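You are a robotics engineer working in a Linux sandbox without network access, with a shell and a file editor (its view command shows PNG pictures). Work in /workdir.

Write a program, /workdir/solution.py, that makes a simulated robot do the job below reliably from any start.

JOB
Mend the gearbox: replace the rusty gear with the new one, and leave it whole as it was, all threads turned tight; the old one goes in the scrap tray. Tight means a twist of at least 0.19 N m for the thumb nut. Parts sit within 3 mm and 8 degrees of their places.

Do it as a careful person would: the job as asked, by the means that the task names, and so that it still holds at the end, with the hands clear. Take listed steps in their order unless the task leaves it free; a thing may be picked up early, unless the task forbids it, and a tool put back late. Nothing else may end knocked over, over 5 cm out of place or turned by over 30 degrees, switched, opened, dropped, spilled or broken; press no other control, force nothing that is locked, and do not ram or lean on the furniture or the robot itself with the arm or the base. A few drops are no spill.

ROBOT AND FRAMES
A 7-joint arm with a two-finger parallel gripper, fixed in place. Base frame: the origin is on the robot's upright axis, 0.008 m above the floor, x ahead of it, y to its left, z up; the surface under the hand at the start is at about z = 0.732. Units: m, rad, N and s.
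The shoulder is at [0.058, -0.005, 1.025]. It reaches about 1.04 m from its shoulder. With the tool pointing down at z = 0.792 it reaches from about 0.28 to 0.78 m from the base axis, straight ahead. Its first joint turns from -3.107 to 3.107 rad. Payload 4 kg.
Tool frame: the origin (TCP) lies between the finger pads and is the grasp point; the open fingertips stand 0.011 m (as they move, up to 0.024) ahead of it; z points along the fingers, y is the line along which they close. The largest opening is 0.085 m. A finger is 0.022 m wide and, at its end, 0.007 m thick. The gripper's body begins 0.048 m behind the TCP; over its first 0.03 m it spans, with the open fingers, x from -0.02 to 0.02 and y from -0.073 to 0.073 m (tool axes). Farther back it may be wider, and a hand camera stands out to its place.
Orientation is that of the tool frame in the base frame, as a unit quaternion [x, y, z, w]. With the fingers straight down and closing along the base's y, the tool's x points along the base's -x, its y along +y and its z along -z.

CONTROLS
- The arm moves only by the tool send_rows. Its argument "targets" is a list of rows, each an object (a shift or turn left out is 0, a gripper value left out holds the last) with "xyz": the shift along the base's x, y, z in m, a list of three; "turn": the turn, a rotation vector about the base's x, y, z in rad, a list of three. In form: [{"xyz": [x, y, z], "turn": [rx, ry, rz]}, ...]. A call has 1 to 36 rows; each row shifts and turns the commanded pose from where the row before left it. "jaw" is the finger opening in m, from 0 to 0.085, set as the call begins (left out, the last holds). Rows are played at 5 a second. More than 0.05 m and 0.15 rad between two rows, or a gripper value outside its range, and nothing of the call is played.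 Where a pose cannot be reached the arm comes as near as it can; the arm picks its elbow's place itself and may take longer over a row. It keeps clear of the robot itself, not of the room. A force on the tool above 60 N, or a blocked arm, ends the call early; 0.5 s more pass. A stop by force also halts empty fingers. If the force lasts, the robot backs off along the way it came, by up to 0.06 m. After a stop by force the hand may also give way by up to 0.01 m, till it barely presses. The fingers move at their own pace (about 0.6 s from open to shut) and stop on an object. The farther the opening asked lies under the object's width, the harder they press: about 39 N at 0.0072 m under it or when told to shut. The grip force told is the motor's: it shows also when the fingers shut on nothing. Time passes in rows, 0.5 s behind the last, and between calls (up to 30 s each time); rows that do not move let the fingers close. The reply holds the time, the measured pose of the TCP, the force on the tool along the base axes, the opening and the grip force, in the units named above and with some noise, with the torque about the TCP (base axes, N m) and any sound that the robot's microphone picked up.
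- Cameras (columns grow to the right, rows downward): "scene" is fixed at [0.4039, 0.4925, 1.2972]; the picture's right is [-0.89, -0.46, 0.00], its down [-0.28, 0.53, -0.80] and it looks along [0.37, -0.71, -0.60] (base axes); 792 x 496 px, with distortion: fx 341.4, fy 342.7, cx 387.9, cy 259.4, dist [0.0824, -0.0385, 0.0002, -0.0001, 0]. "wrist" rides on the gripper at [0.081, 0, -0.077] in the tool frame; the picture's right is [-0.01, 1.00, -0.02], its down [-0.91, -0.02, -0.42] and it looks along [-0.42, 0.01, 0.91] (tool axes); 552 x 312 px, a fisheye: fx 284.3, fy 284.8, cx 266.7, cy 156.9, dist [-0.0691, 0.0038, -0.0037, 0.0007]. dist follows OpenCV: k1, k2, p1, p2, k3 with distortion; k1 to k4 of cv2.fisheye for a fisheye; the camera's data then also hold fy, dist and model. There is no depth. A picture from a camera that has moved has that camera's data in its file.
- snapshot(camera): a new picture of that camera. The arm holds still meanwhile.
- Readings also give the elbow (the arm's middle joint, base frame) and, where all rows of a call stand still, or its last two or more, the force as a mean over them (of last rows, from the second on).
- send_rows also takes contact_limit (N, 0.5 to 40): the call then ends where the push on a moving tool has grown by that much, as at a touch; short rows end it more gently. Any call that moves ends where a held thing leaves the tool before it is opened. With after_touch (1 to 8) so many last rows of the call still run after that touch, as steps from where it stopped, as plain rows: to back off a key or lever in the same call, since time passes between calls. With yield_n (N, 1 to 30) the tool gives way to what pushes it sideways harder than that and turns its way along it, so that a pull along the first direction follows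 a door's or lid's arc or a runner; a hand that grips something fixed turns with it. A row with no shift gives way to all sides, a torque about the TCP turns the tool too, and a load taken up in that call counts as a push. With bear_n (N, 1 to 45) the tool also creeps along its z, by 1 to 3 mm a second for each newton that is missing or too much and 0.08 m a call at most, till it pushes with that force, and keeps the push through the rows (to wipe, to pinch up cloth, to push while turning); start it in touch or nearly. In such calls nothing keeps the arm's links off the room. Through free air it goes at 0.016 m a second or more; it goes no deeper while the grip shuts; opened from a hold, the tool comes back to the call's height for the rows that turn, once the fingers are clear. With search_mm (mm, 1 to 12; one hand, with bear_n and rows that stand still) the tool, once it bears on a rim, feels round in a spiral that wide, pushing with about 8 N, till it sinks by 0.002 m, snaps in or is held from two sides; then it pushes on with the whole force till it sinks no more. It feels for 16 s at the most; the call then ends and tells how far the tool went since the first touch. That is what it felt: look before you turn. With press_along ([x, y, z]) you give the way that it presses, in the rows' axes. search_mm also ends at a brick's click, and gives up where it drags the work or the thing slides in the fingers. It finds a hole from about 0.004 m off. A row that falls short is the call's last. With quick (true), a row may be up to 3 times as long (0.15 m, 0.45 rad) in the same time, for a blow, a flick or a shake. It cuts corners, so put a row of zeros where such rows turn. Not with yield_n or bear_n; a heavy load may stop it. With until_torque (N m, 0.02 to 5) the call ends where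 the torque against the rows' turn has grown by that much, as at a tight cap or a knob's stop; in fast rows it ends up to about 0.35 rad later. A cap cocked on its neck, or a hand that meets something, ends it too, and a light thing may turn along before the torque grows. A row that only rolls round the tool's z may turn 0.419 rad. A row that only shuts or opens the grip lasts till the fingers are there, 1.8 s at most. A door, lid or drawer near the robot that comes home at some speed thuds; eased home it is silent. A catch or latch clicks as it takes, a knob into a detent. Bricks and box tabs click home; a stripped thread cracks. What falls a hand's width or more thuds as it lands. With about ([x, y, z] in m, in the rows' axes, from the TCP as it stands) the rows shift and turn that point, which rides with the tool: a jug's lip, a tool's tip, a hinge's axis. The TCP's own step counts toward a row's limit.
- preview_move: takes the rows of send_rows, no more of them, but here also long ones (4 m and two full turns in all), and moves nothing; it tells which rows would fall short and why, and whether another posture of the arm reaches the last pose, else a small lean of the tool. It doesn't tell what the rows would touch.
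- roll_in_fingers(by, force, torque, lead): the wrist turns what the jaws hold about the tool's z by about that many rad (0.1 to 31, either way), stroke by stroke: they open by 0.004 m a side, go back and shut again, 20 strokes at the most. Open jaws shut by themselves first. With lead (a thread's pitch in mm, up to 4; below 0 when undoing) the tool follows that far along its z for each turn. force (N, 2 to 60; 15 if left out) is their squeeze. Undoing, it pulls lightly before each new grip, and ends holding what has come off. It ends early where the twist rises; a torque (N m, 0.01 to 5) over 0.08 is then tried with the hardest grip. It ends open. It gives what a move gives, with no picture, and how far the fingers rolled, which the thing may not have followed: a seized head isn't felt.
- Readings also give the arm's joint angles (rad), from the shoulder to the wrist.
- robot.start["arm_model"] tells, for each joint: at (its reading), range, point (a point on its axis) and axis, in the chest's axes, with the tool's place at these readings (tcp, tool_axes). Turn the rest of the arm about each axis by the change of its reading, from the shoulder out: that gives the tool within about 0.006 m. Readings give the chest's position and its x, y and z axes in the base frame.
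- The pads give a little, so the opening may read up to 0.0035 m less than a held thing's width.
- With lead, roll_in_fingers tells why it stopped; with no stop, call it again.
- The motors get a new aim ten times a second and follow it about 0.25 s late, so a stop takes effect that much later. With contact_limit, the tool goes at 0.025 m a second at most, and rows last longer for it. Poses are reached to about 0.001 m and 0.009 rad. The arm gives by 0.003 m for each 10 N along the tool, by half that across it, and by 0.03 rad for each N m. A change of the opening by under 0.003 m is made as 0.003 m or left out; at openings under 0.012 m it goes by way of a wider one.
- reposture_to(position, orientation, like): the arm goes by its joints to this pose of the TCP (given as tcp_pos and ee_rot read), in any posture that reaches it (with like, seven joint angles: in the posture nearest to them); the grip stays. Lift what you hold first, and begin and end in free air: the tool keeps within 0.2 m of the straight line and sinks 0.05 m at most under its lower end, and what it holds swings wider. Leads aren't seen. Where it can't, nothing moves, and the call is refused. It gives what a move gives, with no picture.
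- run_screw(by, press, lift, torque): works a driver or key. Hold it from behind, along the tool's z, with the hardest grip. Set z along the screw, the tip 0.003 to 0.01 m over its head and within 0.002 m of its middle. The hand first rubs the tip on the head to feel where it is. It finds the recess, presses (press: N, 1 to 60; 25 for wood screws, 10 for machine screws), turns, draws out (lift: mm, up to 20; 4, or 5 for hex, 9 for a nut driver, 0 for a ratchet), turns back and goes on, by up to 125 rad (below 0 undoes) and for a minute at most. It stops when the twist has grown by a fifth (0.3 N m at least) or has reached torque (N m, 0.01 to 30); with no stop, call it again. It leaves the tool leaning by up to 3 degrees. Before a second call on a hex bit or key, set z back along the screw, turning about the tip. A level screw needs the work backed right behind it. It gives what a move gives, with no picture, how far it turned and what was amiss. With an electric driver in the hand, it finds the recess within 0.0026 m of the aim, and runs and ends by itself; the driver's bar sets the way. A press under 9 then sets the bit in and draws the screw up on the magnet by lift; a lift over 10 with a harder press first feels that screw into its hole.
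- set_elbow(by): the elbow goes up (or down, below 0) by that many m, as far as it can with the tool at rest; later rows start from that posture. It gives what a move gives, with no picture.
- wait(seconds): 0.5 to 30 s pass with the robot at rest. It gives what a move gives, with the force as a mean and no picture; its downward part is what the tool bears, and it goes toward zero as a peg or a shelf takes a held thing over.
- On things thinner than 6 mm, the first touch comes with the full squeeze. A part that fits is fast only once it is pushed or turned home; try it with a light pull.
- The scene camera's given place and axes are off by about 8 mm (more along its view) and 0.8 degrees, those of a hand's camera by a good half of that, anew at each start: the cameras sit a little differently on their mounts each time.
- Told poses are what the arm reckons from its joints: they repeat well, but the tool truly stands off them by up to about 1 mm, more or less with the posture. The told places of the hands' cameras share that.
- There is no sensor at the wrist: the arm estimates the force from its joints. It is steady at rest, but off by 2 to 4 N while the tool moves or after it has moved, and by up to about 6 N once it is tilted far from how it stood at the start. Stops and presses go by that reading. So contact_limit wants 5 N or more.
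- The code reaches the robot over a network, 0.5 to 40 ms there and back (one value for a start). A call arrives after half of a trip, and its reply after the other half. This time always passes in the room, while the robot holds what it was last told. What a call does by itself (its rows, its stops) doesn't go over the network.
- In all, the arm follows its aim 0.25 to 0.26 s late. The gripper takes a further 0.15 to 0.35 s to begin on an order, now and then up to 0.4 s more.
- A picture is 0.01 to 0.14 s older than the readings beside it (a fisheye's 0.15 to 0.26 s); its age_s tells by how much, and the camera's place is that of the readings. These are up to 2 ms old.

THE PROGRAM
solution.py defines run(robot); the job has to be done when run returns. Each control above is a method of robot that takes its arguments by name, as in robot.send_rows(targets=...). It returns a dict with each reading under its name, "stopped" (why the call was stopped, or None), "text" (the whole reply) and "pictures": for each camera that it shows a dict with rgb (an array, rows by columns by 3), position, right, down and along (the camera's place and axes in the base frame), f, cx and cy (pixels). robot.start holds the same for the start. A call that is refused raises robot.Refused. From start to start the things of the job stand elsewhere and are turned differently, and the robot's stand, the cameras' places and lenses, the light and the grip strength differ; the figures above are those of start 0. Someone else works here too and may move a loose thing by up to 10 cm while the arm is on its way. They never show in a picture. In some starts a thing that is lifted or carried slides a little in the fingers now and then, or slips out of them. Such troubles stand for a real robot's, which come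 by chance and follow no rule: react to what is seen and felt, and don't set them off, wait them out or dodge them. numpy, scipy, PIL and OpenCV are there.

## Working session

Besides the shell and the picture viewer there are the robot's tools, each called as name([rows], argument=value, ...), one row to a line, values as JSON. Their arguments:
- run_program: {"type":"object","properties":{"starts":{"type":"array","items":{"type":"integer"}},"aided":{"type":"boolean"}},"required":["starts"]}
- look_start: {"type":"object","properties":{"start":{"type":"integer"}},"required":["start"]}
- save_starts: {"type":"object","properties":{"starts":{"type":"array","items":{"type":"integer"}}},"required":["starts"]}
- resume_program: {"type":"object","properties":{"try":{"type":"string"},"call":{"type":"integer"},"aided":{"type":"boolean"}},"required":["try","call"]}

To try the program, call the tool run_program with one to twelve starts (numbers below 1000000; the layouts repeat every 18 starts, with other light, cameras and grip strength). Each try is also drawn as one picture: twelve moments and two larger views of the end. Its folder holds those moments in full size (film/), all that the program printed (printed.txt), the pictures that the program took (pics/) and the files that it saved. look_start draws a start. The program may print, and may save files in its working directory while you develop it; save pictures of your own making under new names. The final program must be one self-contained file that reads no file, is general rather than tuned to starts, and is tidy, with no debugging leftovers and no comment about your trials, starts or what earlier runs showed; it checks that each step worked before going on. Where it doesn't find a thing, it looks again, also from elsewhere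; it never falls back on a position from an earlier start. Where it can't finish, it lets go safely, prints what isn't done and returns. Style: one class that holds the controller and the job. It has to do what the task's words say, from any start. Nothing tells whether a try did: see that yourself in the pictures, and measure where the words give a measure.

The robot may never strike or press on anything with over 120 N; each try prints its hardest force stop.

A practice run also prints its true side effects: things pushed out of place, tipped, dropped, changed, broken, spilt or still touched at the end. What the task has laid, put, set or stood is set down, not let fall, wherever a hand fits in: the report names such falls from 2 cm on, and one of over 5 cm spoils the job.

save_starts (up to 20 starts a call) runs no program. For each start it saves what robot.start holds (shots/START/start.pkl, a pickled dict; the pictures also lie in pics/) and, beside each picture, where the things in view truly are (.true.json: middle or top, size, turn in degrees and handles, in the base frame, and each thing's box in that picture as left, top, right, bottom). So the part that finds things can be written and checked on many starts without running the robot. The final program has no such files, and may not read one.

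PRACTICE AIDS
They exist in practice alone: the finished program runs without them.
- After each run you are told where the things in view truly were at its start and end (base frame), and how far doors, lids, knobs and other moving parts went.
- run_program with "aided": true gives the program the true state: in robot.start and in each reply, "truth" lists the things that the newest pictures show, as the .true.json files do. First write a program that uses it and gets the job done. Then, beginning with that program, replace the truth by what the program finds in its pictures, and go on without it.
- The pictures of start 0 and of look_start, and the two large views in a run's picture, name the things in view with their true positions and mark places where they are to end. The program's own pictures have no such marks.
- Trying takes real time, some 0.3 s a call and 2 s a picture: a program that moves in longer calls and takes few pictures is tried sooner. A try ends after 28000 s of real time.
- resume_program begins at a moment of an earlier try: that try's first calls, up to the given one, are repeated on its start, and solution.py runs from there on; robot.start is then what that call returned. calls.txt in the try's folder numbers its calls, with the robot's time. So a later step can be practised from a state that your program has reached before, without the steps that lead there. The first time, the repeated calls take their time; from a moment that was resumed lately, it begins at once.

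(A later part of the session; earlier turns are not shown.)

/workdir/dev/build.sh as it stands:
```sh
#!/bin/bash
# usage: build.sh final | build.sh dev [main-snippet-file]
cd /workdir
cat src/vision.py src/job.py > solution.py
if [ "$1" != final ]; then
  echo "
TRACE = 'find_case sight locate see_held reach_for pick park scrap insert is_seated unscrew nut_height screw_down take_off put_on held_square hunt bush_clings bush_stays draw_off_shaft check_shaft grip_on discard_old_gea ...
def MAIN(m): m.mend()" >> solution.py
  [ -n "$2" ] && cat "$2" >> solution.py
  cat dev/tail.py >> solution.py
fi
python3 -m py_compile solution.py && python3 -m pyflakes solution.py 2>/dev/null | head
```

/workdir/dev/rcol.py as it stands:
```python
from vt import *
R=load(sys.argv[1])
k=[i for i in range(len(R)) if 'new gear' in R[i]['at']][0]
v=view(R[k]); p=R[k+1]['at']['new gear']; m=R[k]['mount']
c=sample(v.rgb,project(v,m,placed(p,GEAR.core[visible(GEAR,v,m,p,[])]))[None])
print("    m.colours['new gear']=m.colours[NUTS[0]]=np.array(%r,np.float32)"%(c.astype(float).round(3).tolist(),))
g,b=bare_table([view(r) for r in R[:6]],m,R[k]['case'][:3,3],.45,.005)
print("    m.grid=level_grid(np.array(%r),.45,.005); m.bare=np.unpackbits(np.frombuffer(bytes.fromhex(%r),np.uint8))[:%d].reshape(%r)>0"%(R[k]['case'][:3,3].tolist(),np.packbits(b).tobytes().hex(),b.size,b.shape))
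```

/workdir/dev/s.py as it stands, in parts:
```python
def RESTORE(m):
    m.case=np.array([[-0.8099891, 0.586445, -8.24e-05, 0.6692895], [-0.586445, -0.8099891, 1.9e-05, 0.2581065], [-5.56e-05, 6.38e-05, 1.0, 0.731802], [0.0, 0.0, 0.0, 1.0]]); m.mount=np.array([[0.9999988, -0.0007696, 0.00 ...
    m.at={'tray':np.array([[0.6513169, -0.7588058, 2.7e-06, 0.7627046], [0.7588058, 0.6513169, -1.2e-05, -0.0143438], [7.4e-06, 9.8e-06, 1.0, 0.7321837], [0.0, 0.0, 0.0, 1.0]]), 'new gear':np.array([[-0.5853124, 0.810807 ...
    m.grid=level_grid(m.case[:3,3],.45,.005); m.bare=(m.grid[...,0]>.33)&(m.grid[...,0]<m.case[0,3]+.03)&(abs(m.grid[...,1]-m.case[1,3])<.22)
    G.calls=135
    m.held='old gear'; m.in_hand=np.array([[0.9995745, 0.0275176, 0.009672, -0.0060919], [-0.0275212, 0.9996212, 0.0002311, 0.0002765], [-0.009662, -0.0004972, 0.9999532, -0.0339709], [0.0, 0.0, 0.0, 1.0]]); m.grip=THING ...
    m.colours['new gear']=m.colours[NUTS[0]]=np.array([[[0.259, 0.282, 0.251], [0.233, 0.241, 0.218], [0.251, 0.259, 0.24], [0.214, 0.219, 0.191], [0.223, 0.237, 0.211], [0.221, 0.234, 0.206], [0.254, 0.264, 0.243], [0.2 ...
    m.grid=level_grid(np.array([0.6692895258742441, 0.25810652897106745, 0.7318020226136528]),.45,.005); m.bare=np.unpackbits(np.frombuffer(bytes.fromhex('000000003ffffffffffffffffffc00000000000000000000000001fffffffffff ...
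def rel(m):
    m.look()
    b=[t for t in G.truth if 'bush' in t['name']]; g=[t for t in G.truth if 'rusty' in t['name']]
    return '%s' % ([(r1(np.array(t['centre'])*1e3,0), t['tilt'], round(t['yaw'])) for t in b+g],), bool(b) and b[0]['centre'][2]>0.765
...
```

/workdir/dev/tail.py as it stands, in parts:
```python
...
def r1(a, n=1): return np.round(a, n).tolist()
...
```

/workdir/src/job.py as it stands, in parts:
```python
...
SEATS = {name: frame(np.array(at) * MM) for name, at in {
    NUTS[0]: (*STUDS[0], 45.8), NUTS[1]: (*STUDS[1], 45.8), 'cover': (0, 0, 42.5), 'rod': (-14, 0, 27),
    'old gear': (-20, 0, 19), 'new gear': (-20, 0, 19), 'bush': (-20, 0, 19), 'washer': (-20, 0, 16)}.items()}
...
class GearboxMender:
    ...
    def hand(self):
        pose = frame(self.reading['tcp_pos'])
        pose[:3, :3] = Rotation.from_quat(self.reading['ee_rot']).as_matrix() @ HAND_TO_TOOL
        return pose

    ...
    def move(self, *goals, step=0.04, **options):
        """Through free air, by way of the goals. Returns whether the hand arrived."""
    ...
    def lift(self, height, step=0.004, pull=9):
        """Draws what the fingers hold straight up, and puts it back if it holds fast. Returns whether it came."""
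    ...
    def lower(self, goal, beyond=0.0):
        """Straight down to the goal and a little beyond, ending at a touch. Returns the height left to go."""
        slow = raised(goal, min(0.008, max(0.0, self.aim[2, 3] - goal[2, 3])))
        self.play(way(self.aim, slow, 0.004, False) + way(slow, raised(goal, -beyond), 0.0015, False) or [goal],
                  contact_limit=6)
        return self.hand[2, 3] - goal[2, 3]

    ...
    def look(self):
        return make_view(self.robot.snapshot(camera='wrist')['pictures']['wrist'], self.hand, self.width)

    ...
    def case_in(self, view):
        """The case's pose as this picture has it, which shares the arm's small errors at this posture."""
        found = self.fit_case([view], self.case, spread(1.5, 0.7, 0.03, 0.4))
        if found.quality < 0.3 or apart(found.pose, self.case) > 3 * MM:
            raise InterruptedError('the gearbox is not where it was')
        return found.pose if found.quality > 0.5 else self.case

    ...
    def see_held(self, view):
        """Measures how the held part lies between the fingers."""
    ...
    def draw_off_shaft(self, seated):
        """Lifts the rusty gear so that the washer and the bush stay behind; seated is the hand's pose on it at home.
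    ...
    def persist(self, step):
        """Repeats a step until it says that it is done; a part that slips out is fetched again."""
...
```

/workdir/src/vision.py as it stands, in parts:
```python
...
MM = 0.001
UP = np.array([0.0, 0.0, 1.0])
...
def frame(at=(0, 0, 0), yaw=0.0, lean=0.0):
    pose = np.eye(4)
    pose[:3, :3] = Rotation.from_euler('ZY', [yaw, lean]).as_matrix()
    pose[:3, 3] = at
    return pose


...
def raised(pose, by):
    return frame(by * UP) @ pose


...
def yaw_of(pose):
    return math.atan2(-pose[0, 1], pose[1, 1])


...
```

```bash
cd /workdir; for f in dev/x0.py dev/x1.py dev/r174b.py dev/tail.py dev/lg.sh dev/sum.sh; do echo "--- $f"; cut -c1-220 $f | head -70; done; wc dev/c174.py dev/r167.py; ls runs | tail -20
```

```text
--- dev/x0.py
def rel(m):
    m.look()
    b=[t for t in G.truth if 'bush' in t['name']]; g=[t for t in G.truth if 'rusty' in t['name']]
    return '%s' % ([(r1(np.array(t['centre'])*1e3,0), t['tilt'], round(t['yaw'])) for t in b+g],), bool(b) and b[0]['centre'][2]>0.765
def aside(m, p):
    m.move(raised(p,0.0105), step=0.004); m.move(raised(p,0.048), step=0.008); m.move(p @ frame((0,-0.075,0.048)), step=0.02)
    s, locked = rel(m); print('   aside', s)
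    m.move(raised(p,0.048), raised(p,0.0105), step=0.015)
    return locked
def centre(m):
    m.move(raised(m.aim, 0.7843+0.0135-m.aim[2,3]), step=0.004)
    view = m.look(); m.see_held(view)
    shaft = m.case_in(view) @ SEATS['bush']
    return frame((shaft - m.hand @ m.in_hand)[:3,3] * [1,1,0]) @ m.hand, shaft[:3,3]
--- dev/x1.py
def MAIN(m):
    RESTORE(m)
    seated = frame([0.6814,0.2662,0.7843], yaw_of(m.hand))
    m.move(raised(seated,0.062), raised(seated,0.05), step=0.02)
    m.lower(raised(seated,0.019))
    m.draw_off_shaft(seated)
    print('put backs', m.put_backs, m.held)
    m.persist(m.discard_old_gear); m.persist(m.check_shaft); print(m.put_backs, m.fitted)
--- dev/r174b.py
def RESTORE(m):
    m.case=np.array([[-0.8099891, 0.586445, -8.24e-05, 0.6692895], [-0.586445, -0.8099891, 1.9e-05, 0.2581065], [-5.56e-05, 6.38e-05, 1.0, 0.731802], [0.0, 0.0, 0.0, 1.0]]); m.mount=np.array([[0.9999988, -0.0007696, 0.00
    m.at={'tray':np.array([[0.6513169, -0.7588058, 2.7e-06, 0.7627046], [0.7588058, 0.6513169, -1.2e-05, -0.0143438], [7.4e-06, 9.8e-06, 1.0, 0.7321837], [0.0, 0.0, 0.0, 1.0]]), 'new gear':np.array([[-0.5853124, 0.810807
    m.grid=level_grid(m.case[:3,3],.45,.005); m.bare=(m.grid[...,0]>.33)&(m.grid[...,0]<m.case[0,3]+.03)&(abs(m.grid[...,1]-m.case[1,3])<.22)
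    G.calls=135
    m.held='old gear'; m.in_hand=np.array([[0.9995745, 0.0275176, 0.009672, -0.0060919], [-0.0275212, 0.9996212, 0.0002311, 0.0002765], [-0.009662, -0.0004972, 0.9999532, -0.0339709], [0.0, 0.0, 0.0, 1.0]]); m.grip=THING
--- dev/tail.py


# ======================= development harness =======================
import pickle, time, traceback, functools
LOG = []; RECS = []; G = Record(calls=0, t=0, truth={}, m=None, depth=0)
def dbg(*a):
    LOG.append(f'[{G.calls} {G.t:.0f}] ' + ' '.join(str(x) for x in a))
def r1(a, n=1): return np.round(a, n).tolist()
def six(o): return r1(np.r_[o[:3] * 1e3, np.degrees(o[3:])])
class Proxy:
    def __init__(self, robot): self._r = robot; self.start = robot.start; self.Refused = robot.Refused
    def __getattr__(self, name):
        f = getattr(self._r, name)
        def call(**kw):
            r = f(**kw); G.calls += 1; G.t = r.get('t', G.t)
            if r.get('truth'):
                G.truth = [t for t in r['truth'] if 'centre' in t and 'foot_top_z' in t]
            if name == 'snapshot':
                m = G.m
                RECS.append(dict(tag=G.stack[-1] if G.stack else '', call=G.calls, pic=r['pictures']['wrist'], truth=r.get('truth'), held=m.held, in_hand=m.in_hand, fitted=set(m.fitted), at=dict(m.at), case=m.case, mount
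                                 **{k: m.reading.get(k) for k in ('t', 'tcp_pos', 'ee_rot', 'grip_width', 'joint angles')}))
                dbg('  snap', len(RECS) - 1)
            else:
                o = {k: v for k, v in kw.items() if k not in ('targets', 'position', 'orientation', 'like')}
                extra = [l for l in r['text'].split('\n') if not l.startswith(('t:', 'tcp', 'ee_', 'contact_f', 'wrist_t', 'grip_w', 'grasp', 'joint', 'elbow', 'chest', 'mean f'))]
                dbg('  ', name[:4], len(kw.get('targets', ())), o, 'p', r1(np.array(r['tcp_pos']) * 1e3), 'aimerr', r1((np.array(r['tcp_pos']) - G.m.aim[:3, 3]) * 1e3), 'f', r['contact_force'], 'tz', r['wrist_torque'][2]
            return r
        return call
G.stack = []
_fit = fit
NAMES = {id(v): k for k, v in dict(OPEN=OPEN_CASE, SHUT=SHUT_CASE, COVER=COVER, NUT=NUT, ROD=ROD, GEAR=GEAR, TRAY=TRAY, RUSTY=RUSTY_GEAR, WASHER=WASHER, BUSH=BUSH).items()}
def fit(part, views, mount, anchor, *a, **k):
    f = _fit(part, views, mount, anchor, *a, **k)
    if G.stack[-1:] not in (['find_case'], ['hunt']): dbg('     fit', NAMES.get(id(part)), len(views), 'q', round(f.quality, 2), 'd', six(offset(anchor, f.pose)), 'at', r1(f.pose[:3, 3] * 1e3))
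    return f
def TRUE(name):
    key = {'old gear': 'rusty', 'new gear': 'new'}.get(name, name.split()[-1])
    return [(t['centre'], t['tilt']) for t in G.truth if key in t['name'] or key == 'new' and t['name'] == 'gear']
def traced(name):
    f = getattr(GearboxMender, name)
    @functools.wraps(f)
    def g(self, *a, **k):
        dbg(' ' * len(G.stack) + '>' + name, [x for x in a if isinstance(x, str)], self.held or ''); G.stack.append(name)
        try: out = f(self, *a, **k)
        except Exception as e:
            dbg('!' + name, repr(e)); raise
        finally: G.stack.pop()
        if name == 'see_held': dbg('   in hand', six(offset(frame(-THINGS[self.held].pinches[0].tcp), self.in_hand)))
        if name == 'find_case' and out: dbg('   case', r1(self.case[:3, 3] * 1e3), round(math.degrees(yaw_of(self.case)), 1), 'mount', six(offset(np.eye(4), self.mount)), [(t['centre'], t['foot_top_z'], t['yaw']) for t i
        if name == 'hunt': dbg('   HUNT', a[0], round(out.quality, 2), r1(placed(out.pose, THINGS[a[0]].hull.mean(0)) * 1e3), 'tilt', round(math.degrees(tilt_of(out.pose))), TRUE(a[0]))
        if name == 'bush_clings': dbg('   ', TRUE('bush'))
        if name == 'grip_on' and out[0] is not None and a[0] not in self.fitted: dbg('   PLAN', a[0], round(out[0].opening * 1e3), 'roll', round(roll_of(out[1]), 2), 'tilt', round(tilt_of(out[1]), 2), 'pinch', r1(placed(
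        if name == 'nut_height': dbg('   height', round(out[0] * 1e3, 2))
        if isinstance(out, (bool, np.bool_)): dbg('   <' + name, out)
        if name in ('park', 'scrap', 'is_seated', 'screw_down'): flush()
        return out
    setattr(GearboxMender, name, g)
for _n in TRACE:
    if hasattr(GearboxMender, _n): traced(_n)
def flush():
    open('log.txt', 'w').write('\n'.join(LOG) + '\n')
def run(robot):
    t0 = time.time()
    G.m = GearboxMender(Proxy(robot))
    try: MAIN(G.m)
    except Exception: print(traceback.format_exc()[-900:]); dbg(traceback.format_exc())
    flush(); pickle.dump(RECS, open('recs.pkl', 'wb')); print('sim', G.t, 'real', round(time.time() - t0), 'calls', G.calls)
--- dev/lg.sh
#!/bin/bash
# lg.sh run from-call to-call : compact log
awk -v a=$2 -v b=$3 '{c=substr($1,2)+0} c>=a&&c<=b' /workdir/runs/$1/log.txt | grep -v "snap\|>hunt\|>locate\|>grip_on\|see_held\|>sight\|>held_sq" | sed 's/j3,7 [-0-9.]* [-0-9.]*//; s/tz [-0-9.]* //; s/000000000[0-9]*//
--- dev/sum.sh
#!/bin/bash
for d in /workdir/runs/$1_*; do L=$d/log.txt; echo "${d##*start}: cling $(grep -c '>bush_clings' $L) bushok $(grep -A12 ">is_seated \['bush'\] old" $L | grep "<is_seated" | awk '{print substr($4,1,1)}' | tr -d '\n') retr
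    2   318 10818 dev/c174.py
    6   158  1851 dev/r167.py
    8   476 12669 total
053_start169
053_start173
053_start174
053_start200
054_start174
055_start174
056_start174
057_start174
058_start174
059_start174
060_start174
061_start174
062_start174
063_start174
064_start167
065_start167
066_start167
067_start174
068_start174
069_start174
```

```bash
cd /workdir; cat > dev/x2.py <<'EOF'
def MAIN(m):
    RESTORE(m)
    seated = frame([0.6814,0.2662,0.7843], yaw_of(m.hand))
    print('hand', r1(m.hand[:3,3]*1e3), rel(m))
    m.move(raised(seated,0.062), raised(seated,0.05), step=0.02)
    m.lower(raised(seated,0.013))
    print('lowered', rel(m))
    m.lift(0.011)
    m.lower(raised(seated,0.013))
    print('again', rel(m))
    m.draw_off_shaft(seated)
    print('put backs', m.put_backs, m.held, rel(m))
    m.persist(m.discard_old_gear); m.persist(m.check_shaft); print(m.put_backs, m.fitted)
EOF
cat dev/r174b.py dev/c174.py dev/x0.py dev/x2.py > dev/s.py; dev/build.sh dev dev/s.py
```

```text
(no output)
```

resume_program(try="053_start174", call=135, aided=true)

```text
start 174: the program ran to its end; ended at 464 s after 26 calls; force stops 0; side effects: none; picture: runs/070_start174/film.png
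truly, at the start (base frame, m): gear case middle [0.669, 0.258, 0.763], turned -144.0 degrees; gear middle [0.703, 0.494, 0.75], turned -126.0 degrees; drive pinion middle [0.715, 0.292, 0.772], turned -144.0 degrees; drive slider middle [0.616, 0.22, 0.759], turned -144.0 degrees; slider wiper middle [0.614, 0.219, 0.766], turned -144.0 degrees; gear case cover middle [0.673, 0.261, 0.784], turned -144.0 degrees; thumb nut middle [0.672, 0.322, 0.786], turned -144.0 degrees; thumb nut middle [0.666, 0.194, 0.786], turned -144.0 degrees; scrap tray top [0.762, -0.015, 0.736], turned -41.0 degrees
truly, at the end (base frame, m): gear case middle [0.669, 0.258, 0.763], turned -144.0 degrees; thrust washer middle [0.685, 0.27, 0.75], turned -143.0 degrees; gear bush middle [0.685, 0.27, 0.761], turned -143.0 degrees; gear middle [0.703, 0.494, 0.75], turned -126.0 degrees; drive pinion middle [0.715, 0.292, 0.772], turned -143.0 degrees; drive slider middle [0.616, 0.22, 0.759], turned -144.0 degrees; connecting rod middle [0.491, 0.164, 0.736], turned -146.0 degrees; slider wiper middle [0.614, 0.219, 0.766], turned -144.0 degrees; gear case cover middle [0.478, 0.327, 0.742], turned -129.0 degrees; thumb nut middle [0.589, 0.357, 0.74], turned 74.0 degrees; thumb nut middle [0.683, 0.113, 0.74], turned -37.0 degrees; rusty gear middle [0.763, -0.015, 0.745], turned -174.0 degrees; scrap tray top [0.762, -0.015, 0.736], turned -41.0 degrees; gear board middle [0.655, 0.515, 0.741], turned -101.0 degrees; gearbox leaflet middle [0.954, 0.291, 0.865], turned -78.0 degrees; scrap tray middle [0.762, -0.015, 0.745], turned -41.0 degrees
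hand [637.7, 326.8, 845.7] ('[([641.0, 331.0, 805.0], 5, -143), ([642.0, 330.0, 820.0], 0, -143)]', True)
lowered ('[([685.0, 270.0, 761.0], 0, -144), ([686.0, 270.0, 775.0], 1, -143)]', False)
again ('[([685.0, 270.0, 761.0], 1, -143), ([685.0, 270.0, 775.0], 1, -143)]', False)
put backs 0 old gear ('[([685.0, 270.0, 761.0], 0, -143), ([642.0, 330.0, 820.0], 1, -143)]', False)
0 {'bush', 'washer'}
sim 464.2 real 91 calls 161
```

```bash
cd /workdir; ls -t dev | head -20; for r in 066_start167 067_start174 068_start174; do echo "--- $r"; cat runs/$r/printed.txt | cut -c1-200 | head -30; done; ls runs/068_start174; cat dev/r174.py | cut -c1-150
```

```text
s.py
x2.py
build.sh
x1.py
c174.py
r167.py
r174b.py
x0.py
r174.py
w3.py
w2.py
w1.py
m11.py
vision_051.py
job_051.py
final_051.py
og2.py
og.py
job_047.py
ny.py
--- 066_start167
l0 8.999999999999991 0.771
dwell [([617.0, 276.0, 771.0], 0, -50), ([616.0, 276.0, 784.0], 0, -50)]
reverse [([616.0, 276.0, 773.0], 0, -50), ([616.0, 276.0, 784.0], 0, -50)]
sim 391.7 real 24 calls 139
--- 067_start174
touch 0.03301681059450201 [([714.0, 292.0, 802.0], 3, -141), ([715.0, 291.0, 816.0], 1, -141)]
left 32.8 [-0.7, -0.3, 6.5] 
left 32.5 [-1.6, 0.8, 10.0] [([714.0, 292.0, 801.0], 3, -141), ([715.0, 292.0, 815.0], 1, -141)]
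left 32.1 [-2.6, 0.9, 12.9] 
left 31.3 [-2.9, 1.1, 15.8] [([715.0, 293.0, 802.0], 5, -141), ([715.0, 293.0, 814.0], 1, -141)]
left 27.7 [-4.0, 2.5, 18.1] 
left 27.7 [-5.9, 2.1, 22.1] [([715.0, 293.0, 802.0], 6, -141), ([715.0, 293.0, 812.0], 3, -141)]
left 26.2 [-6.9, 1.7, 25.2] 
left 25.9 [-7.5, 1.5, 28.7] [([715.0, 294.0, 801.0], 7, -141), ([715.0, 294.0, 812.0], 2, -141)]
left 25.8 [-9.9, 1.3, 33.6] 
left 25.7 [-11.7, 0.4, 38.6] [([715.0, 294.0, 801.0], 8, -141), ([715.0, 295.0, 812.0], 1, -141)]
[([714.0, 291.0, 802.0], 2, -140), ([714.0, 291.0, 813.0], 0, -141)]
let go [([664.0, 272.0, 755.0], 90, 158), ([714.0, 291.0, 780.0], 10, -138)]
sim 441.4 real 84 calls 160
--- 068_start174
touch 0.01649999999999996 [([685.0, 270.0, 761.0], 1, -142), ([685.0, 270.0, 775.0], 1, -143)]
open [([685.0, 270.0, 761.0], 0, -145), ([685.0, 271.0, 760.0], 0, -145)]
wait [([685.0, 270.0, 761.0], 0, -145), ([685.0, 271.0, 760.0], 0, -145)]
wait [([685.0, 270.0, 761.0], 0, -145), ([685.0, 271.0, 760.0], 0, -145)]
wait [([685.0, 270.0, 761.0], 0, -145), ([685.0, 271.0, 760.0], 0, -145)]
sim 425.3 real 23 calls 146
calls.txt
film
film.png
log.txt
pics
printed.txt
recs.pkl
solution.py
def RESTORE(m):
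    m.case=np.array([[-0.8099891, 0.586445, -8.24e-05, 0.6692895], [-0.586445, -0.8099891, 1.9e-05, 0.2581065], [-5.56e-05, 6.38e-05, 1.0, 0.731802], 
    m.at={'tray':np.array([[0.6513169, -0.7588058, 2.7e-06, 0.7627046], [0.7588058, 0.6513169, -1.2e-05, -0.0143438], [7.4e-06, 9.8e-06, 1.0, 0.732183
    m.grid=level_grid(m.case[:3,3],.45,.005); m.bare=(m.grid[...,0]>.33)&(m.grid[...,0]<m.case[0,3]+.03)&(abs(m.grid[...,1]-m.case[1,3])<.22)
    G.calls=130
    m.held='old gear'; m.in_hand=np.array([[0.9995745, 0.0275176, 0.009672, -0.0060919], [-0.0275212, 0.9996212, 0.0002311, 0.0002765], [-0.009662, -0
```

```bash
cd /workdir; for r in 066_start167 068_start174 064_start167; do echo "--- $r"; awk '/^def MAIN\(m\):$/{p=1} /development harness/{p=0} p' runs/$r/solution.py | cut -c1-200; done; cat runs/064_start167/printed.txt | cut -c1-200;  dev/lg.sh 070_start174 135 150 230 | head -60
```

```text
--- 066_start167
def MAIN(m):
    RESTORE(m)
    view = m.look(); m.see_held(view)
    Z = lambda key: [t['centre'][2] for t in G.truth if key in t['name']]
    z = Z('bush')[0]; l0 = 19 - (Z('rusty')[0]-z)*1e3
    off = (m.case_in(view) @ SEATS['bush'] - m.hand @ m.in_hand)[:3,3] * [1,1,0]
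    base = frame(off) @ m.hand
    L = lambda l, dx=0, dy=0: raised(base, (l0-l)*MM) @ frame((dx*MM,dy*MM,0))
    def check(tag):
        m.move(L(8), step=0.004); m.play([m.aim]*6); m.move(L(5.5), step=0.004); s=rel(m)[0]; print(tag, s)
        return any(b > z+0.0017 for b in Z('bush'))
    print('l0', l0, z)
    if check('dwell') or check('reverse'): return
    for l in (4,2.5,1):
        m.move(L(l), step=0.004)
        if check('out to %s'%l): return
    for d in ((1.5,0),(0,1.5),(-1.5,0),(0,-1.5)):
        m.move(L(7,*d), L(4,*d), L(4), step=0.004)
        if check('side %s'%(d,)): return
    for l in (-1,-3):
        m.move(L(l), step=0.004)
        if check('out to %s'%l): return


--- 068_start174
def MAIN(m):
    RESTORE(m)
    seated = frame([0.6814,0.2662,0.7843], yaw_of(m.hand))
    m.move(raised(seated,0.062), raised(seated,0.05), step=0.02)
    print('touch', m.lower(seated), rel(m)[0])
    m.held=None
    m.play([m.aim], jaw=0.038); print('open', rel(m)[0])
    for k in range(3):
        m.play([m.aim]*8); print('wait', rel(m)[0])


--- 064_start167
def MAIN(m):
    RESTORE(m)
    low = m.aim; z = None
    view = m.look(); m.see_held(view)
    z = [t['centre'][2] for t in G.truth if 'bush' in t['name']][0]
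    off = (m.case_in(view) @ SEATS['bush'] - m.hand @ m.in_hand)[:3,3] * [1,1,0]
    print('off', r1(off @ m.hand[:3,:3] * 1e3, 2))
    mid = frame(off + 2*MM*UP) @ m.hand
    for dx,dy,n in ((0,0,4),(0,-0.7,2),(0.7,0,2),(-0.7,0,2),(0,0.7,2),(-0.7,0.7,2),(0,-1.4,2),(1.4,0,2),(-1.4,0,2),(0,1.4,2),(-1,1,2),(1,1,2),(1,-1,2),(-1,-1,2)):
        p = mid @ frame((dx*MM,dy*MM,0))
        for k in range(n):
            m.move(p, step=0.004); F = np.array(m.reading['contact_force']) @ m.hand[:3,:3]
            m.move(raised(p,0.0105), raised(mid,0.0105), step=0.004)
            s = rel(m)[0]; up = [t['centre'][2] > z+0.004 for t in G.truth if 'bush' in t['name']]
            gap = m.lower(mid); print((dx,dy), r1(F[:2]), '%.1f'%(gap*1e3), end='; ')
            if gap > 0.0017 or any(up):
                print('STOP', s); aside(m, mid)
                if any(t['centre'][2] > z+0.004 for t in G.truth if 'bush' in t['name']): return
                m.lower(mid)


off [-0.64, -0.98, -0.0]
(0, 0) [-0.3, 0.1] 0.2; (0, 0) [0.6, -1.3] 0.0; STOP [([616.0, 276.0, 782.0], 0, -52), ([616.0, 276.0, 794.0], 0, -50)]
   aside [([559.0, 228.0, 819.0], 0, -52), ([559.0, 227.0, 831.0], 0, -50)]
sim 400.8 real 42 calls 144
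137 send 11 p [681.6,266.3,834.4] e [0.2,0.1,0.1] f [1.0,-0.5,1.6] w 0.0301 
138 send 14 {'cl': 6} p [681.6,266.8,800.8] e [0.2,0.6,3.5] f [0.3,-1.5,5.3] w 0.0301 
139 >lift [] old gear
140 send 6 {'cl': 9} p [681.1,266.3,809.1] e [-0.3,0.1,0.8] f [0.1,-0.2,0.6] w 0.0301 
140 <lift True
141 send 7 {'cl': 6} p [681.2,266.7,801.0] e [-0.2,0.5,3.7] f [0.7,0.5,4.9] w 0.0301 stopped in row 7: TOUCH
142 >draw_off_shaft [] old gear
142 >lift [] old gear
143 send 5 {'cl': 9} p [681.2,266.7,801.3] e [-0.2,0.5,-0.7] f [0.5,0.7,2.6] w 0.0301 
143 <lift True
143 >bush_clings [] old gear
144 fit RUSTY 1 q 0.68 d [-4.1,0.2,3.5,0.4,7.9,0.5] at [682.8,267.4,762.5]
144 in hand [0.2,0.2,-0.7,-0.0,0.6,-2.9]
144 [([0.685,0.27,0.761],1)]
144 <bush_clings False
144 >bush_stays [] old gear
145 send 5 p [681.3,266.0,807.6] e [-0.1,-0.2,-0.7] f [1.6,1.0,0.4] w 0.0301 
146 send 36 p [681.1,266.0,808.1] e [-0.3,-0.2,-0.2] f [-0.4,-0.4,-1.3] w 0.0301 
147 send 11 {'cl': 6} p [676.7,272.0,807.7] e [-0.0,-0.7,-0.6] f [1.6,0.3,1.1] w 0.0301 
148 send 11 p [681.4,265.7,833.9] e [0.0,-0.5,-0.4] f [0.2,-0.2,-0.7] w 0.0301 
149 send 11 p [637.6,327.0,845.6] e [0.3,0.1,-0.7] f [3.1,-2.6,0.6] w 0.0301 
150 >is_seated ['bush'] old gear
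150 fit BUSH 1 q 0.98 d [0.1,-0.1,0.3,0.2,-0.3,0.0] at [685.3,269.8,751.0]
150 <is_seated True
150 <bush_stays True
```

```bash
cd /workdir; (cd dev; python3 rcol.py 053_start167 > c167.py); wc dev/c167.py; cat > dev/x3.py <<'EOF'
def MAIN(m):
    RESTORE(m)
    view = m.look(); m.see_held(view)
    z = [t['centre'][2] for t in G.truth if 'bush' in t['name']][0]
    off = (m.case_in(view) @ SEATS['bush'] - m.hand @ m.in_hand)[:3,3]
    seated = frame(off) @ m.hand
    print('h', off)
    mid = frame(off * [1,1,0] + 2*MM*UP) @ m.hand
    for k in range(12):
        m.move(mid, step=0.004)
        m.move(raised(mid,0.0105), raised(mid,0.0105), step=0.004)
        s = rel(m)[0]; up = [t['centre'][2] > z+0.004 for t in G.truth if 'bush' in t['name']]
        gap = m.lower(mid); print('%.1f'%(gap*1e3), s)
        if any(up): break
    m.draw_off_shaft(seated)
    print('put backs', m.put_backs, m.held, rel(m))
    m.persist(m.discard_old_gear); m.persist(m.check_shaft); print(m.put_backs, m.fitted)
EOF
cat dev/r167.py dev/c167.py dev/x0.py dev/x3.py > dev/s.py; dev/build.sh dev dev/s.py
```

```text
    2   318 10809 dev/c167.py
```

resume_program(try="053_start167", call=130, aided=true)

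```text
start 167: the program ran to its end; ended at 1739 s after 526 calls; force stops 0; side effects: none; picture: runs/071_start167/film.png
truly, at the start (base frame, m): gear case middle [0.629, 0.26, 0.772], turned -50.0 degrees; gear middle [0.685, 0.55, 0.76], turned -46.0 degrees; drive pinion middle [0.593, 0.304, 0.781], turned -50.0 degrees; drive slider middle [0.671, 0.211, 0.769], turned -50.0 degrees; gear case cover middle [0.626, 0.264, 0.793], turned -50.0 degrees; thumb nut middle [0.565, 0.259, 0.795], turned -50.0 degrees; thumb nut middle [0.693, 0.262, 0.795], turned -50.0 degrees; scrap tray top [0.724, -0.007, 0.746], turned -91.0 degrees; scrap tray middle [0.724, -0.007, 0.754], turned -91.0 degrees
truly, at the end (base frame, m): gear case middle [0.63, 0.261, 0.772], turned -50.0 degrees; thrust washer middle [0.617, 0.276, 0.759], turned -49.0 degrees; gear bush middle [0.723, -0.006, 0.758], turned -72.0 degrees; gear middle [0.685, 0.55, 0.76], turned -46.0 degrees; drive pinion middle [0.594, 0.304, 0.781], turned -50.0 degrees; drive slider middle [0.672, 0.211, 0.769], turned -50.0 degrees; connecting rod middle [0.59, 0.075, 0.746], turned -67.0 degrees; slider wiper middle [0.673, 0.209, 0.776], turned -50.0 degrees; gear case cover middle [0.49, 0.428, 0.751], turned -29.0 degrees; thumb nut middle [0.54, 0.171, 0.749], turned 152.0 degrees; thumb nut middle [0.494, 0.227, 0.749], turned 169.0 degrees; rusty gear middle [0.723, -0.006, 0.755], turned -72.0 degrees; scrap tray top [0.724, -0.007, 0.746], turned -91.0 degrees; gear board middle [0.672, 0.541, 0.75], turned -75.0 degrees; scrap tray middle [0.724, -0.007, 0.754], turned -91.0 degrees; gearbox leaflet middle [0.944, 0.332, 0.875], turned -91.0 degrees
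h [-1.35306004e-03  4.02140297e-05 -1.01047251e-02]
0.6 [([616.0, 276.0, 794.0], 0, -50)]
0.5 [([616.0, 276.0, 781.0], 0, -50), ([616.0, 275.0, 793.0], 0, -50)]
put backs 1 None ('[([616.0, 276.0, 771.0], 0, -50), ([616.0, 276.0, 770.0], 0, -50)]', True)
8 {'washer'}
sim 1739.4 real 3461 calls 656
```

```bash
cd /workdir; dev/lg.sh 071_start167 138 290 200 | grep -v " fit \|in hand\|>bush_clings\|<bush_clings True" | cut -c1-150 | head -170
```

```text
139 send 7 {'cl': 6} p [619.1,272.2,808.3] e [-0.7,-0.4,0.5] f [0.7,-1.1,-2.1] w 0.03 
139 >draw_off_shaft [] old gear
139 >lift [] old gear
140 send 5 {'cl': 9} p [619.1,272.4,808.7] e [-0.7,-0.2,-0.1] f [0.4,-0.9,-1.8] w 0.03 
140 <lift True
141 [([0.616,0.276,0.771],0)]
141 <bush_clings False
141 >bush_stays [] old gear
142 send 6 p [619.1,272.4,819.7] e [-0.7,-0.2,0.0] f [1.2,-1.2,-2.1] w 0.03 
143 send 36 p [619.3,272.7,819.4] e [-0.5,0.1,-0.3] f [2.1,-0.2,-2.2] w 0.03 
144 send 10 {'cl': 6} p [618.5,272.3,819.4] e [4.8,4.8,-0.3] f [2.0,0.5,-2.1] w 0.03 stopped in row 8: TOUCH
145 send 5 p [619.7,272.4,819.1] e [-0.1,-0.2,-0.6] f [0.3,-0.7,-1.6] w 0.03 
145 <bush_stays False
146 send 10 {'cl': 6} p [619.2,272.3,796.0] e [-0.6,-0.3,0.3] f [0.8,-1.1,0.2] w 0.03 
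147 send 5 p [619.2,272.0,795.2] e [-0.5,-0.6,-0.5] f [0.8,-1.0,-1.8] w 0.03 
148 send 1 {'jaw': 0.038} p [619.2,272.2,796.4] e [-0.4,-0.3,0.8] f [-0.1,-1.0,0.4] w 0.0384 
149 send 6 p [619.6,272.5,826.3] e [0.0,-0.0,0.7] f [1.4,-1.8,0.5] w 0.0384 
150 >discard_old_gear [] 
150 >pick ['old gear'] 
150 >reach_for ['old gear'] 
151 send 13 {'jaw': 0.038} p [620.3,271.4,822.6] e [-0.2,-0.6,-0.2] f [-0.4,1.3,-0.7] w 0.0384 
153 send 5 p [619.3,272.5,815.3] e [-0.7,0.4,0.3] f [0.1,-1.2,0.0] w 0.0384 
154 send 10 {'cl': 6} p [619.3,272.3,795.7] e [-0.7,0.2,0.7] f [0.5,-2.6,0.0] w 0.0384 
155 send 1 {'jaw': 0.0} p [619.2,272.3,795.5] e [-0.8,0.2,0.5] f [0.3,-2.6,0.0] w 0.03 
155 >draw_off_shaft [] old gear
155 >lift [] old gear
156 send 6 {'cl': 9} p [619.4,272.0,806.7] e [-0.6,-0.1,0.9] f [0.0,-0.9,-2.2] w 0.03 
156 <lift True
157 [([0.616,0.276,0.782],0)]
158 send 24 p [619.2,271.9,806.4] e [-0.8,-0.2,0.6] f [0.1,-0.8,-2.1] w 0.03 
159 [([0.616,0.276,0.782],0)]
160 send 24 p [619.5,271.8,806.4] e [-0.5,-0.3,0.6] f [0.8,-0.6,-2.0] w 0.03 
161 [([0.616,0.276,0.781],0)]
162 send 24 p [619.5,271.8,806.4] e [-0.5,-0.3,0.6] f [0.8,-0.6,-2.1] w 0.03 
163 [([0.616,0.276,0.781],0)]
164 send 24 p [620.3,272.3,806.7] e [0.3,0.2,0.9] f [0.8,-0.9,-0.1] w 0.03 
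165 [([0.617,0.276,0.782],0)]
166 send 24 p [620.3,272.3,806.7] e [0.3,0.2,0.9] f [0.7,-1.0,-0.3] w 0.03 
167 [([0.617,0.276,0.782],0)]
168 send 24 p [620.3,272.2,806.5] e [0.3,0.1,0.7] f [0.7,-1.1,-2.3] w 0.03 
169 [([0.616,0.276,0.782],0)]
170 send 24 p [620.3,272.2,806.6] e [0.4,-0.4,0.8] f [0.6,-1.1,-2.2] w 0.03 
171 [([0.617,0.276,0.782],0)]
172 send 24 p [620.1,272.2,806.6] e [0.3,0.5,0.8] f [-0.3,-2.0,-2.6] w 0.03 
173 [([0.616,0.276,0.782],0)]
174 send 24 p [620.7,272.2,806.3] e [0.2,-0.1,0.5] f [0.2,-2.4,-2.4] w 0.03 
175 [([0.617,0.276,0.782],0)]
176 send 24 p [620.2,272.4,806.5] e [0.7,0.1,0.7] f [0.1,-2.3,-1.5] w 0.03 
177 [([0.617,0.276,0.782],0)]
178 send 24 p [620.8,272.2,806.2] e [0.6,0.5,0.4] f [0.8,-2.2,-1.4] w 0.03 
179 [([0.617,0.276,0.782],0)]
180 send 24 p [620.9,272.8,806.5] e [0.7,0.2,0.7] f [0.3,-0.1,0.3] w 0.03 
181 [([0.617,0.276,0.782],0)]
182 send 24 p [620.2,272.5,806.9] e [1.1,0.9,1.1] f [1.4,0.6,-0.5] w 0.03 
183 [([0.616,0.276,0.782],0)]
184 send 24 p [620.9,272.5,806.4] e [-0.1,0.6,0.6] f [-1.3,0.7,-0.2] w 0.03 
185 [([0.617,0.276,0.782],0)]
186 send 24 p [620.6,273.0,806.2] e [1.2,0.1,0.4] f [1.6,-0.9,-1.1] w 0.03 
187 [([0.617,0.276,0.782],0)]
188 send 24 p [620.5,271.8,806.7] e [0.6,0.7,0.9] f [-0.7,-2.2,-1.1] w 0.03 
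189 [([0.617,0.275,0.782],0)]
190 send 24 p [621.1,272.7,806.1] e [0.3,-0.1,0.3] f [-1.8,-3.0,-0.9] w 0.03 
191 [([0.617,0.276,0.781],0)]
192 send 24 p [620.3,272.6,806.0] e [1.3,0.4,0.2] f [1.2,-1.5,-1.9] w 0.03 
193 [([0.616,0.276,0.782],0)]
194 send 24 p [620.9,272.0,806.3] e [-0.2,0.9,0.5] f [-1.2,-0.2,-1.0] w 0.03 
195 [([0.617,0.276,0.782],0)]
196 send 24 p [621.0,273.2,806.3] e [1.1,-0.4,0.5] f [-2.2,-4.7,0.2] w 0.03 
197 [([0.617,0.276,0.782],1)]
198 send 24 p [620.7,272.0,806.4] e [1.6,1.0,0.6] f [0.8,-0.4,-0.8] w 0.03 
199 [([0.617,0.275,0.782],0)]
200 send 24 p [621.0,272.5,805.5] e [-0.5,0.2,-0.3] f [-3.5,-1.4,-1.5] w 0.03 
201 [([0.617,0.276,0.781],1)]
202 send 24 p [620.5,273.1,806.1] e [1.7,0.1,0.3] f [0.5,-4.1,-0.7] w 0.03 
203 [([0.616,0.276,0.782],1)]
204 send 24 p [621.1,272.1,806.1] e [0.8,1.5,0.3] f [-2.2,-0.4,-1.5] w 0.03 
205 send 7 {'cl': 6} p [621.1,272.2,796.2] e [1.1,0.1,1.4] f [-2.2,-0.6,0.3] w 0.03 
206 send 5 p [621.1,272.0,795.8] e [1.1,0.3,1.1] f [-2.6,-0.7,-0.5] w 0.03 
207 send 1 {'jaw': 0.038} p [621.8,272.5,795.6] e [0.7,0.5,-0.2] f [1.8,-1.6,-0.7] w 0.0384 
208 send 6 p [621.8,272.2,826.2] e [0.7,0.2,0.4] f [-1.1,-0.8,0.4] w 0.0384 
208 <pick False
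208 <discard_old_gear False
209 send 6 p [621.8,272.4,855.3] e [0.6,0.4,-0.6] f [0.3,-0.7,0.3] w 0.0384 
209 >follow_case [] 
210 send 24 {'jaw': 0.085} p [630.3,261.2,931.6] e [0.8,-0.1,-0.7] f [-0.6,-0.3,-0.3] w 0.0851 
212 send 18 {'jaw': 0.085} p [630.6,261.0,930.9] e [1.1,-0.3,-1.4] f [0.9,-2.1,-0.2] w 0.0851 
213 >discard_old_gear [] 
213 >pick ['old gear'] 
213 >reach_for ['old gear'] 
214 send 14 {'jaw': 0.038} p [620.1,272.6,823.0] e [-0.5,0.3,0.2] f [-0.4,-1.1,1.2] w 0.0384 
216 send 5 p [621.0,273.0,815.3] e [-0.1,0.8,0.5] f [-1.0,-0.7,0.7] w 0.0384 
217 send 10 {'cl': 6} p [621.2,272.6,795.4] e [0.1,0.4,0.6] f [-0.7,-1.3,0.6] w 0.0384 
218 send 1 {'jaw': 0.0} p [621.1,272.5,795.2] e [-0.0,0.3,0.4] f [-1.3,-1.6,0.6] w 0.03 
218 >draw_off_shaft [] old gear
218 >lift [] old gear
219 send 6 {'cl': 9} p [621.0,272.5,806.0] e [-0.1,0.3,0.2] f [0.7,-1.3,-2.0] w 0.03 
219 <lift True
220 [([0.617,0.276,0.782],0)]
221 send 24 p [621.0,272.4,805.8] e [-0.1,0.2,0.0] f [0.7,-1.0,-2.2] w 0.03 
222 [([0.617,0.276,0.782],0)]
223 send 24 p [621.1,272.4,806.0] e [-0.0,0.2,0.2] f [0.6,-1.1,-1.8] w 0.03 
224 [([0.617,0.276,0.782],0)]
225 send 24 p [621.1,272.4,806.0] e [-0.0,0.2,0.2] f [0.8,-1.1,-1.9] w 0.03 
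226 [([0.617,0.276,0.782],0)]
227 send 24 p [621.1,272.4,806.0] e [-0.0,0.2,0.2] f [-0.9,-1.9,0.1] w 0.03 
228 [([0.617,0.276,0.782],0)]
229 send 24 p [621.2,272.4,805.9] e [0.1,0.2,0.1] f [-0.8,-1.9,0.0] w 0.03 
230 [([0.617,0.276,0.782],0)]
231 send 24 p [621.2,272.4,805.7] e [0.1,0.2,-0.1] f [-3.3,-1.4,0.4] w 0.03 
232 [([0.617,0.276,0.782],0)]
233 send 24 p [621.2,272.4,805.6] e [0.2,-0.3,-0.2] f [-3.2,-1.4,0.3] w 0.03 
234 [([0.617,0.276,0.782],0)]
235 send 24 p [621.1,272.4,805.4] e [0.2,0.6,-0.4] f [-2.3,-0.2,0.2] w 0.03 
236 [([0.617,0.276,0.782],0)]
237 send 24 p [621.1,272.4,805.4] e [-0.5,0.0,-0.4] f [-2.1,-0.5,-0.5] w 0.03 
238 [([0.617,0.276,0.782],0)]
239 send 24 p [621.2,272.7,806.0] e [0.5,0.3,0.2] f [-2.1,-1.0,0.5] w 0.03 
240 [([0.617,0.276,0.782],0)]
241 send 24 p [621.2,272.6,805.6] e [-0.1,0.8,-0.2] f [-2.4,-0.1,0.5] w 0.03 
242 [([0.617,0.276,0.782],0)]
243 send 24 p [621.2,273.0,805.8] e [-0.1,0.3,0.0] f [-2.2,-0.4,-0.7] w 0.03 
244 [([0.617,0.276,0.782],0)]
245 send 24 p [621.1,272.6,805.7] e [0.8,0.9,-0.1] f [-0.2,0.4,-0.8] w 0.03 
246 [([0.617,0.276,0.782],0)]
247 send 24 p [621.3,273.0,805.6] e [-0.8,1.0,-0.2] f [-4.4,-0.3,-0.1] w 0.03 
248 [([0.617,0.276,0.782],0)]
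249 send 24 p [621.2,273.0,805.6] e [0.6,-0.0,-0.2] f [-2.2,-0.4,-0.8] w 0.03 
250 [([0.617,0.276,0.782],0)]
251 send 24 p [621.2,272.6,805.8] e [0.2,1.4,0.0] f [-2.5,0.8,-1.5] w 0.03 
252 [([0.617,0.276,0.782],0)]
253 send 24 p [621.3,273.0,805.5] e [-0.6,0.1,-0.3] f [-4.3,-1.0,-1.1] w 0.03 
254 [([0.617,0.276,0.782],0)]
255 send 24 p [621.3,273.0,805.8] e [1.2,0.7,0.0] f [-3.1,-1.4,0.3] w 0.03 
256 [([0.617,0.276,0.782],0)]
257 send 24 p [621.4,272.9,805.7] e [-0.8,1.7,-0.1] f [-5.0,-0.2,-0.6] w 0.03 
258 [([0.617,0.276,0.782],0)]
259 send 24 p [621.3,273.3,805.7] e [0.2,-0.4,-0.1] f [-5.0,-3.4,-0.2] w 0.03 
260 [([0.617,0.276,0.782],0)]
261 send 24 p [621.3,272.9,805.7] e [1.1,1.8,-0.1] f [-3.8,-0.1,-1.4] w 0.03 
262 [([0.617,0.276,0.782],0)]
263 send 24 p [621.5,273.0,805.6] e [-1.1,0.6,-0.2] f [-7.5,-3.0,-0.6] w 0.03 
264 [([0.617,0.276,0.782],1)]
265 send 24 p [621.3,273.0,805.6] e [1.4,-0.1,-0.2] f [-3.7,-2.3,-1.8] w 0.03 
266 [([0.617,0.276,0.782],0)]
267 send 24 p [621.5,272.7,805.5] e [0.0,1.9,-0.3] f [-5.6,-1.3,-1.6] w 0.03 
268 send 7 {'cl': 6} p [621.4,272.9,795.6] e [0.3,0.7,0.8] f [-5.5,-2.7,0.5] w 0.03 
269 send 5 p [621.4,272.9,795.6] e [0.1,0.9,0.8] f [-5.4,-2.7,0.5] w 0.03 
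270 send 1 {'jaw': 0.038} p [621.3,272.9,795.5] e [-0.0,0.7,0.6] f [0.2,-1.4,0.8] w 0.0384 
271 send 6 p [624.2,273.2,826.0] e [2.9,1.0,1.1] f [0.6,-0.4,0.1] w 0.0384 
271 <pick False
271 <discard_old_gear False
272 send 6 p [624.2,273.6,856.1] e [0.0,0.4,0.1] f [0.7,-0.5,0.5] w 0.0384 
272 >follow_case [] 
273 send 24 {'jaw': 0.085} p [630.2,260.5,931.1] e [0.6,-1.0,-1.2] f [0.7,-1.2,0.9] w 0.0851 
275 send 18 {'jaw': 0.085} p [629.9,261.7,932.6] e [0.3,0.2,0.3] f [0.2,-1.5,1.0] w 0.0851 
276 >discard_old_gear [] 
276 >pick ['old gear'] 
276 >reach_for ['old gear'] 
277 send 13 {'jaw': 0.038} p [621.4,271.8,823.1] e [0.6,0.1,0.3] f [1.1,-1.9,0.3] w 0.0376 
279 send 5 p [622.1,272.3,815.7] e [0.6,-0.4,0.2] f [0.1,-1.8,0.6] w 0.0376 
280 send 10 {'cl': 6} p [621.7,272.2,795.6] e [0.2,-0.5,0.1] f [-0.4,-1.4,0.0] w 0.0376 
281 send 1 {'jaw': 0.0} p [621.5,272.1,795.3] e [-0.0,-0.6,-0.2] f [-0.6,-1.6,0.3] w 0.03 
281 >draw_off_shaft [] old gear
281 >lift [] old gear
282 send 6 {'cl': 9} p [621.7,272.6,805.7] e [0.2,-0.1,-0.1] f [1.0,-2.3,-1.5] w 0.03 
282 <lift True
283 [([0.617,0.276,0.782],0)]
284 send 24 p [621.7,272.6,805.3] e [0.2,-0.1,-0.5] f [1.5,-2.0,-1.8] w 0.03 
285 [([0.617,0.276,0.782],0)]
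286 send 24 p [621.8,272.6,805.2] e [0.3,-0.1,-0.6] f [-1.2,-2.8,-0.7] w 0.03 
```

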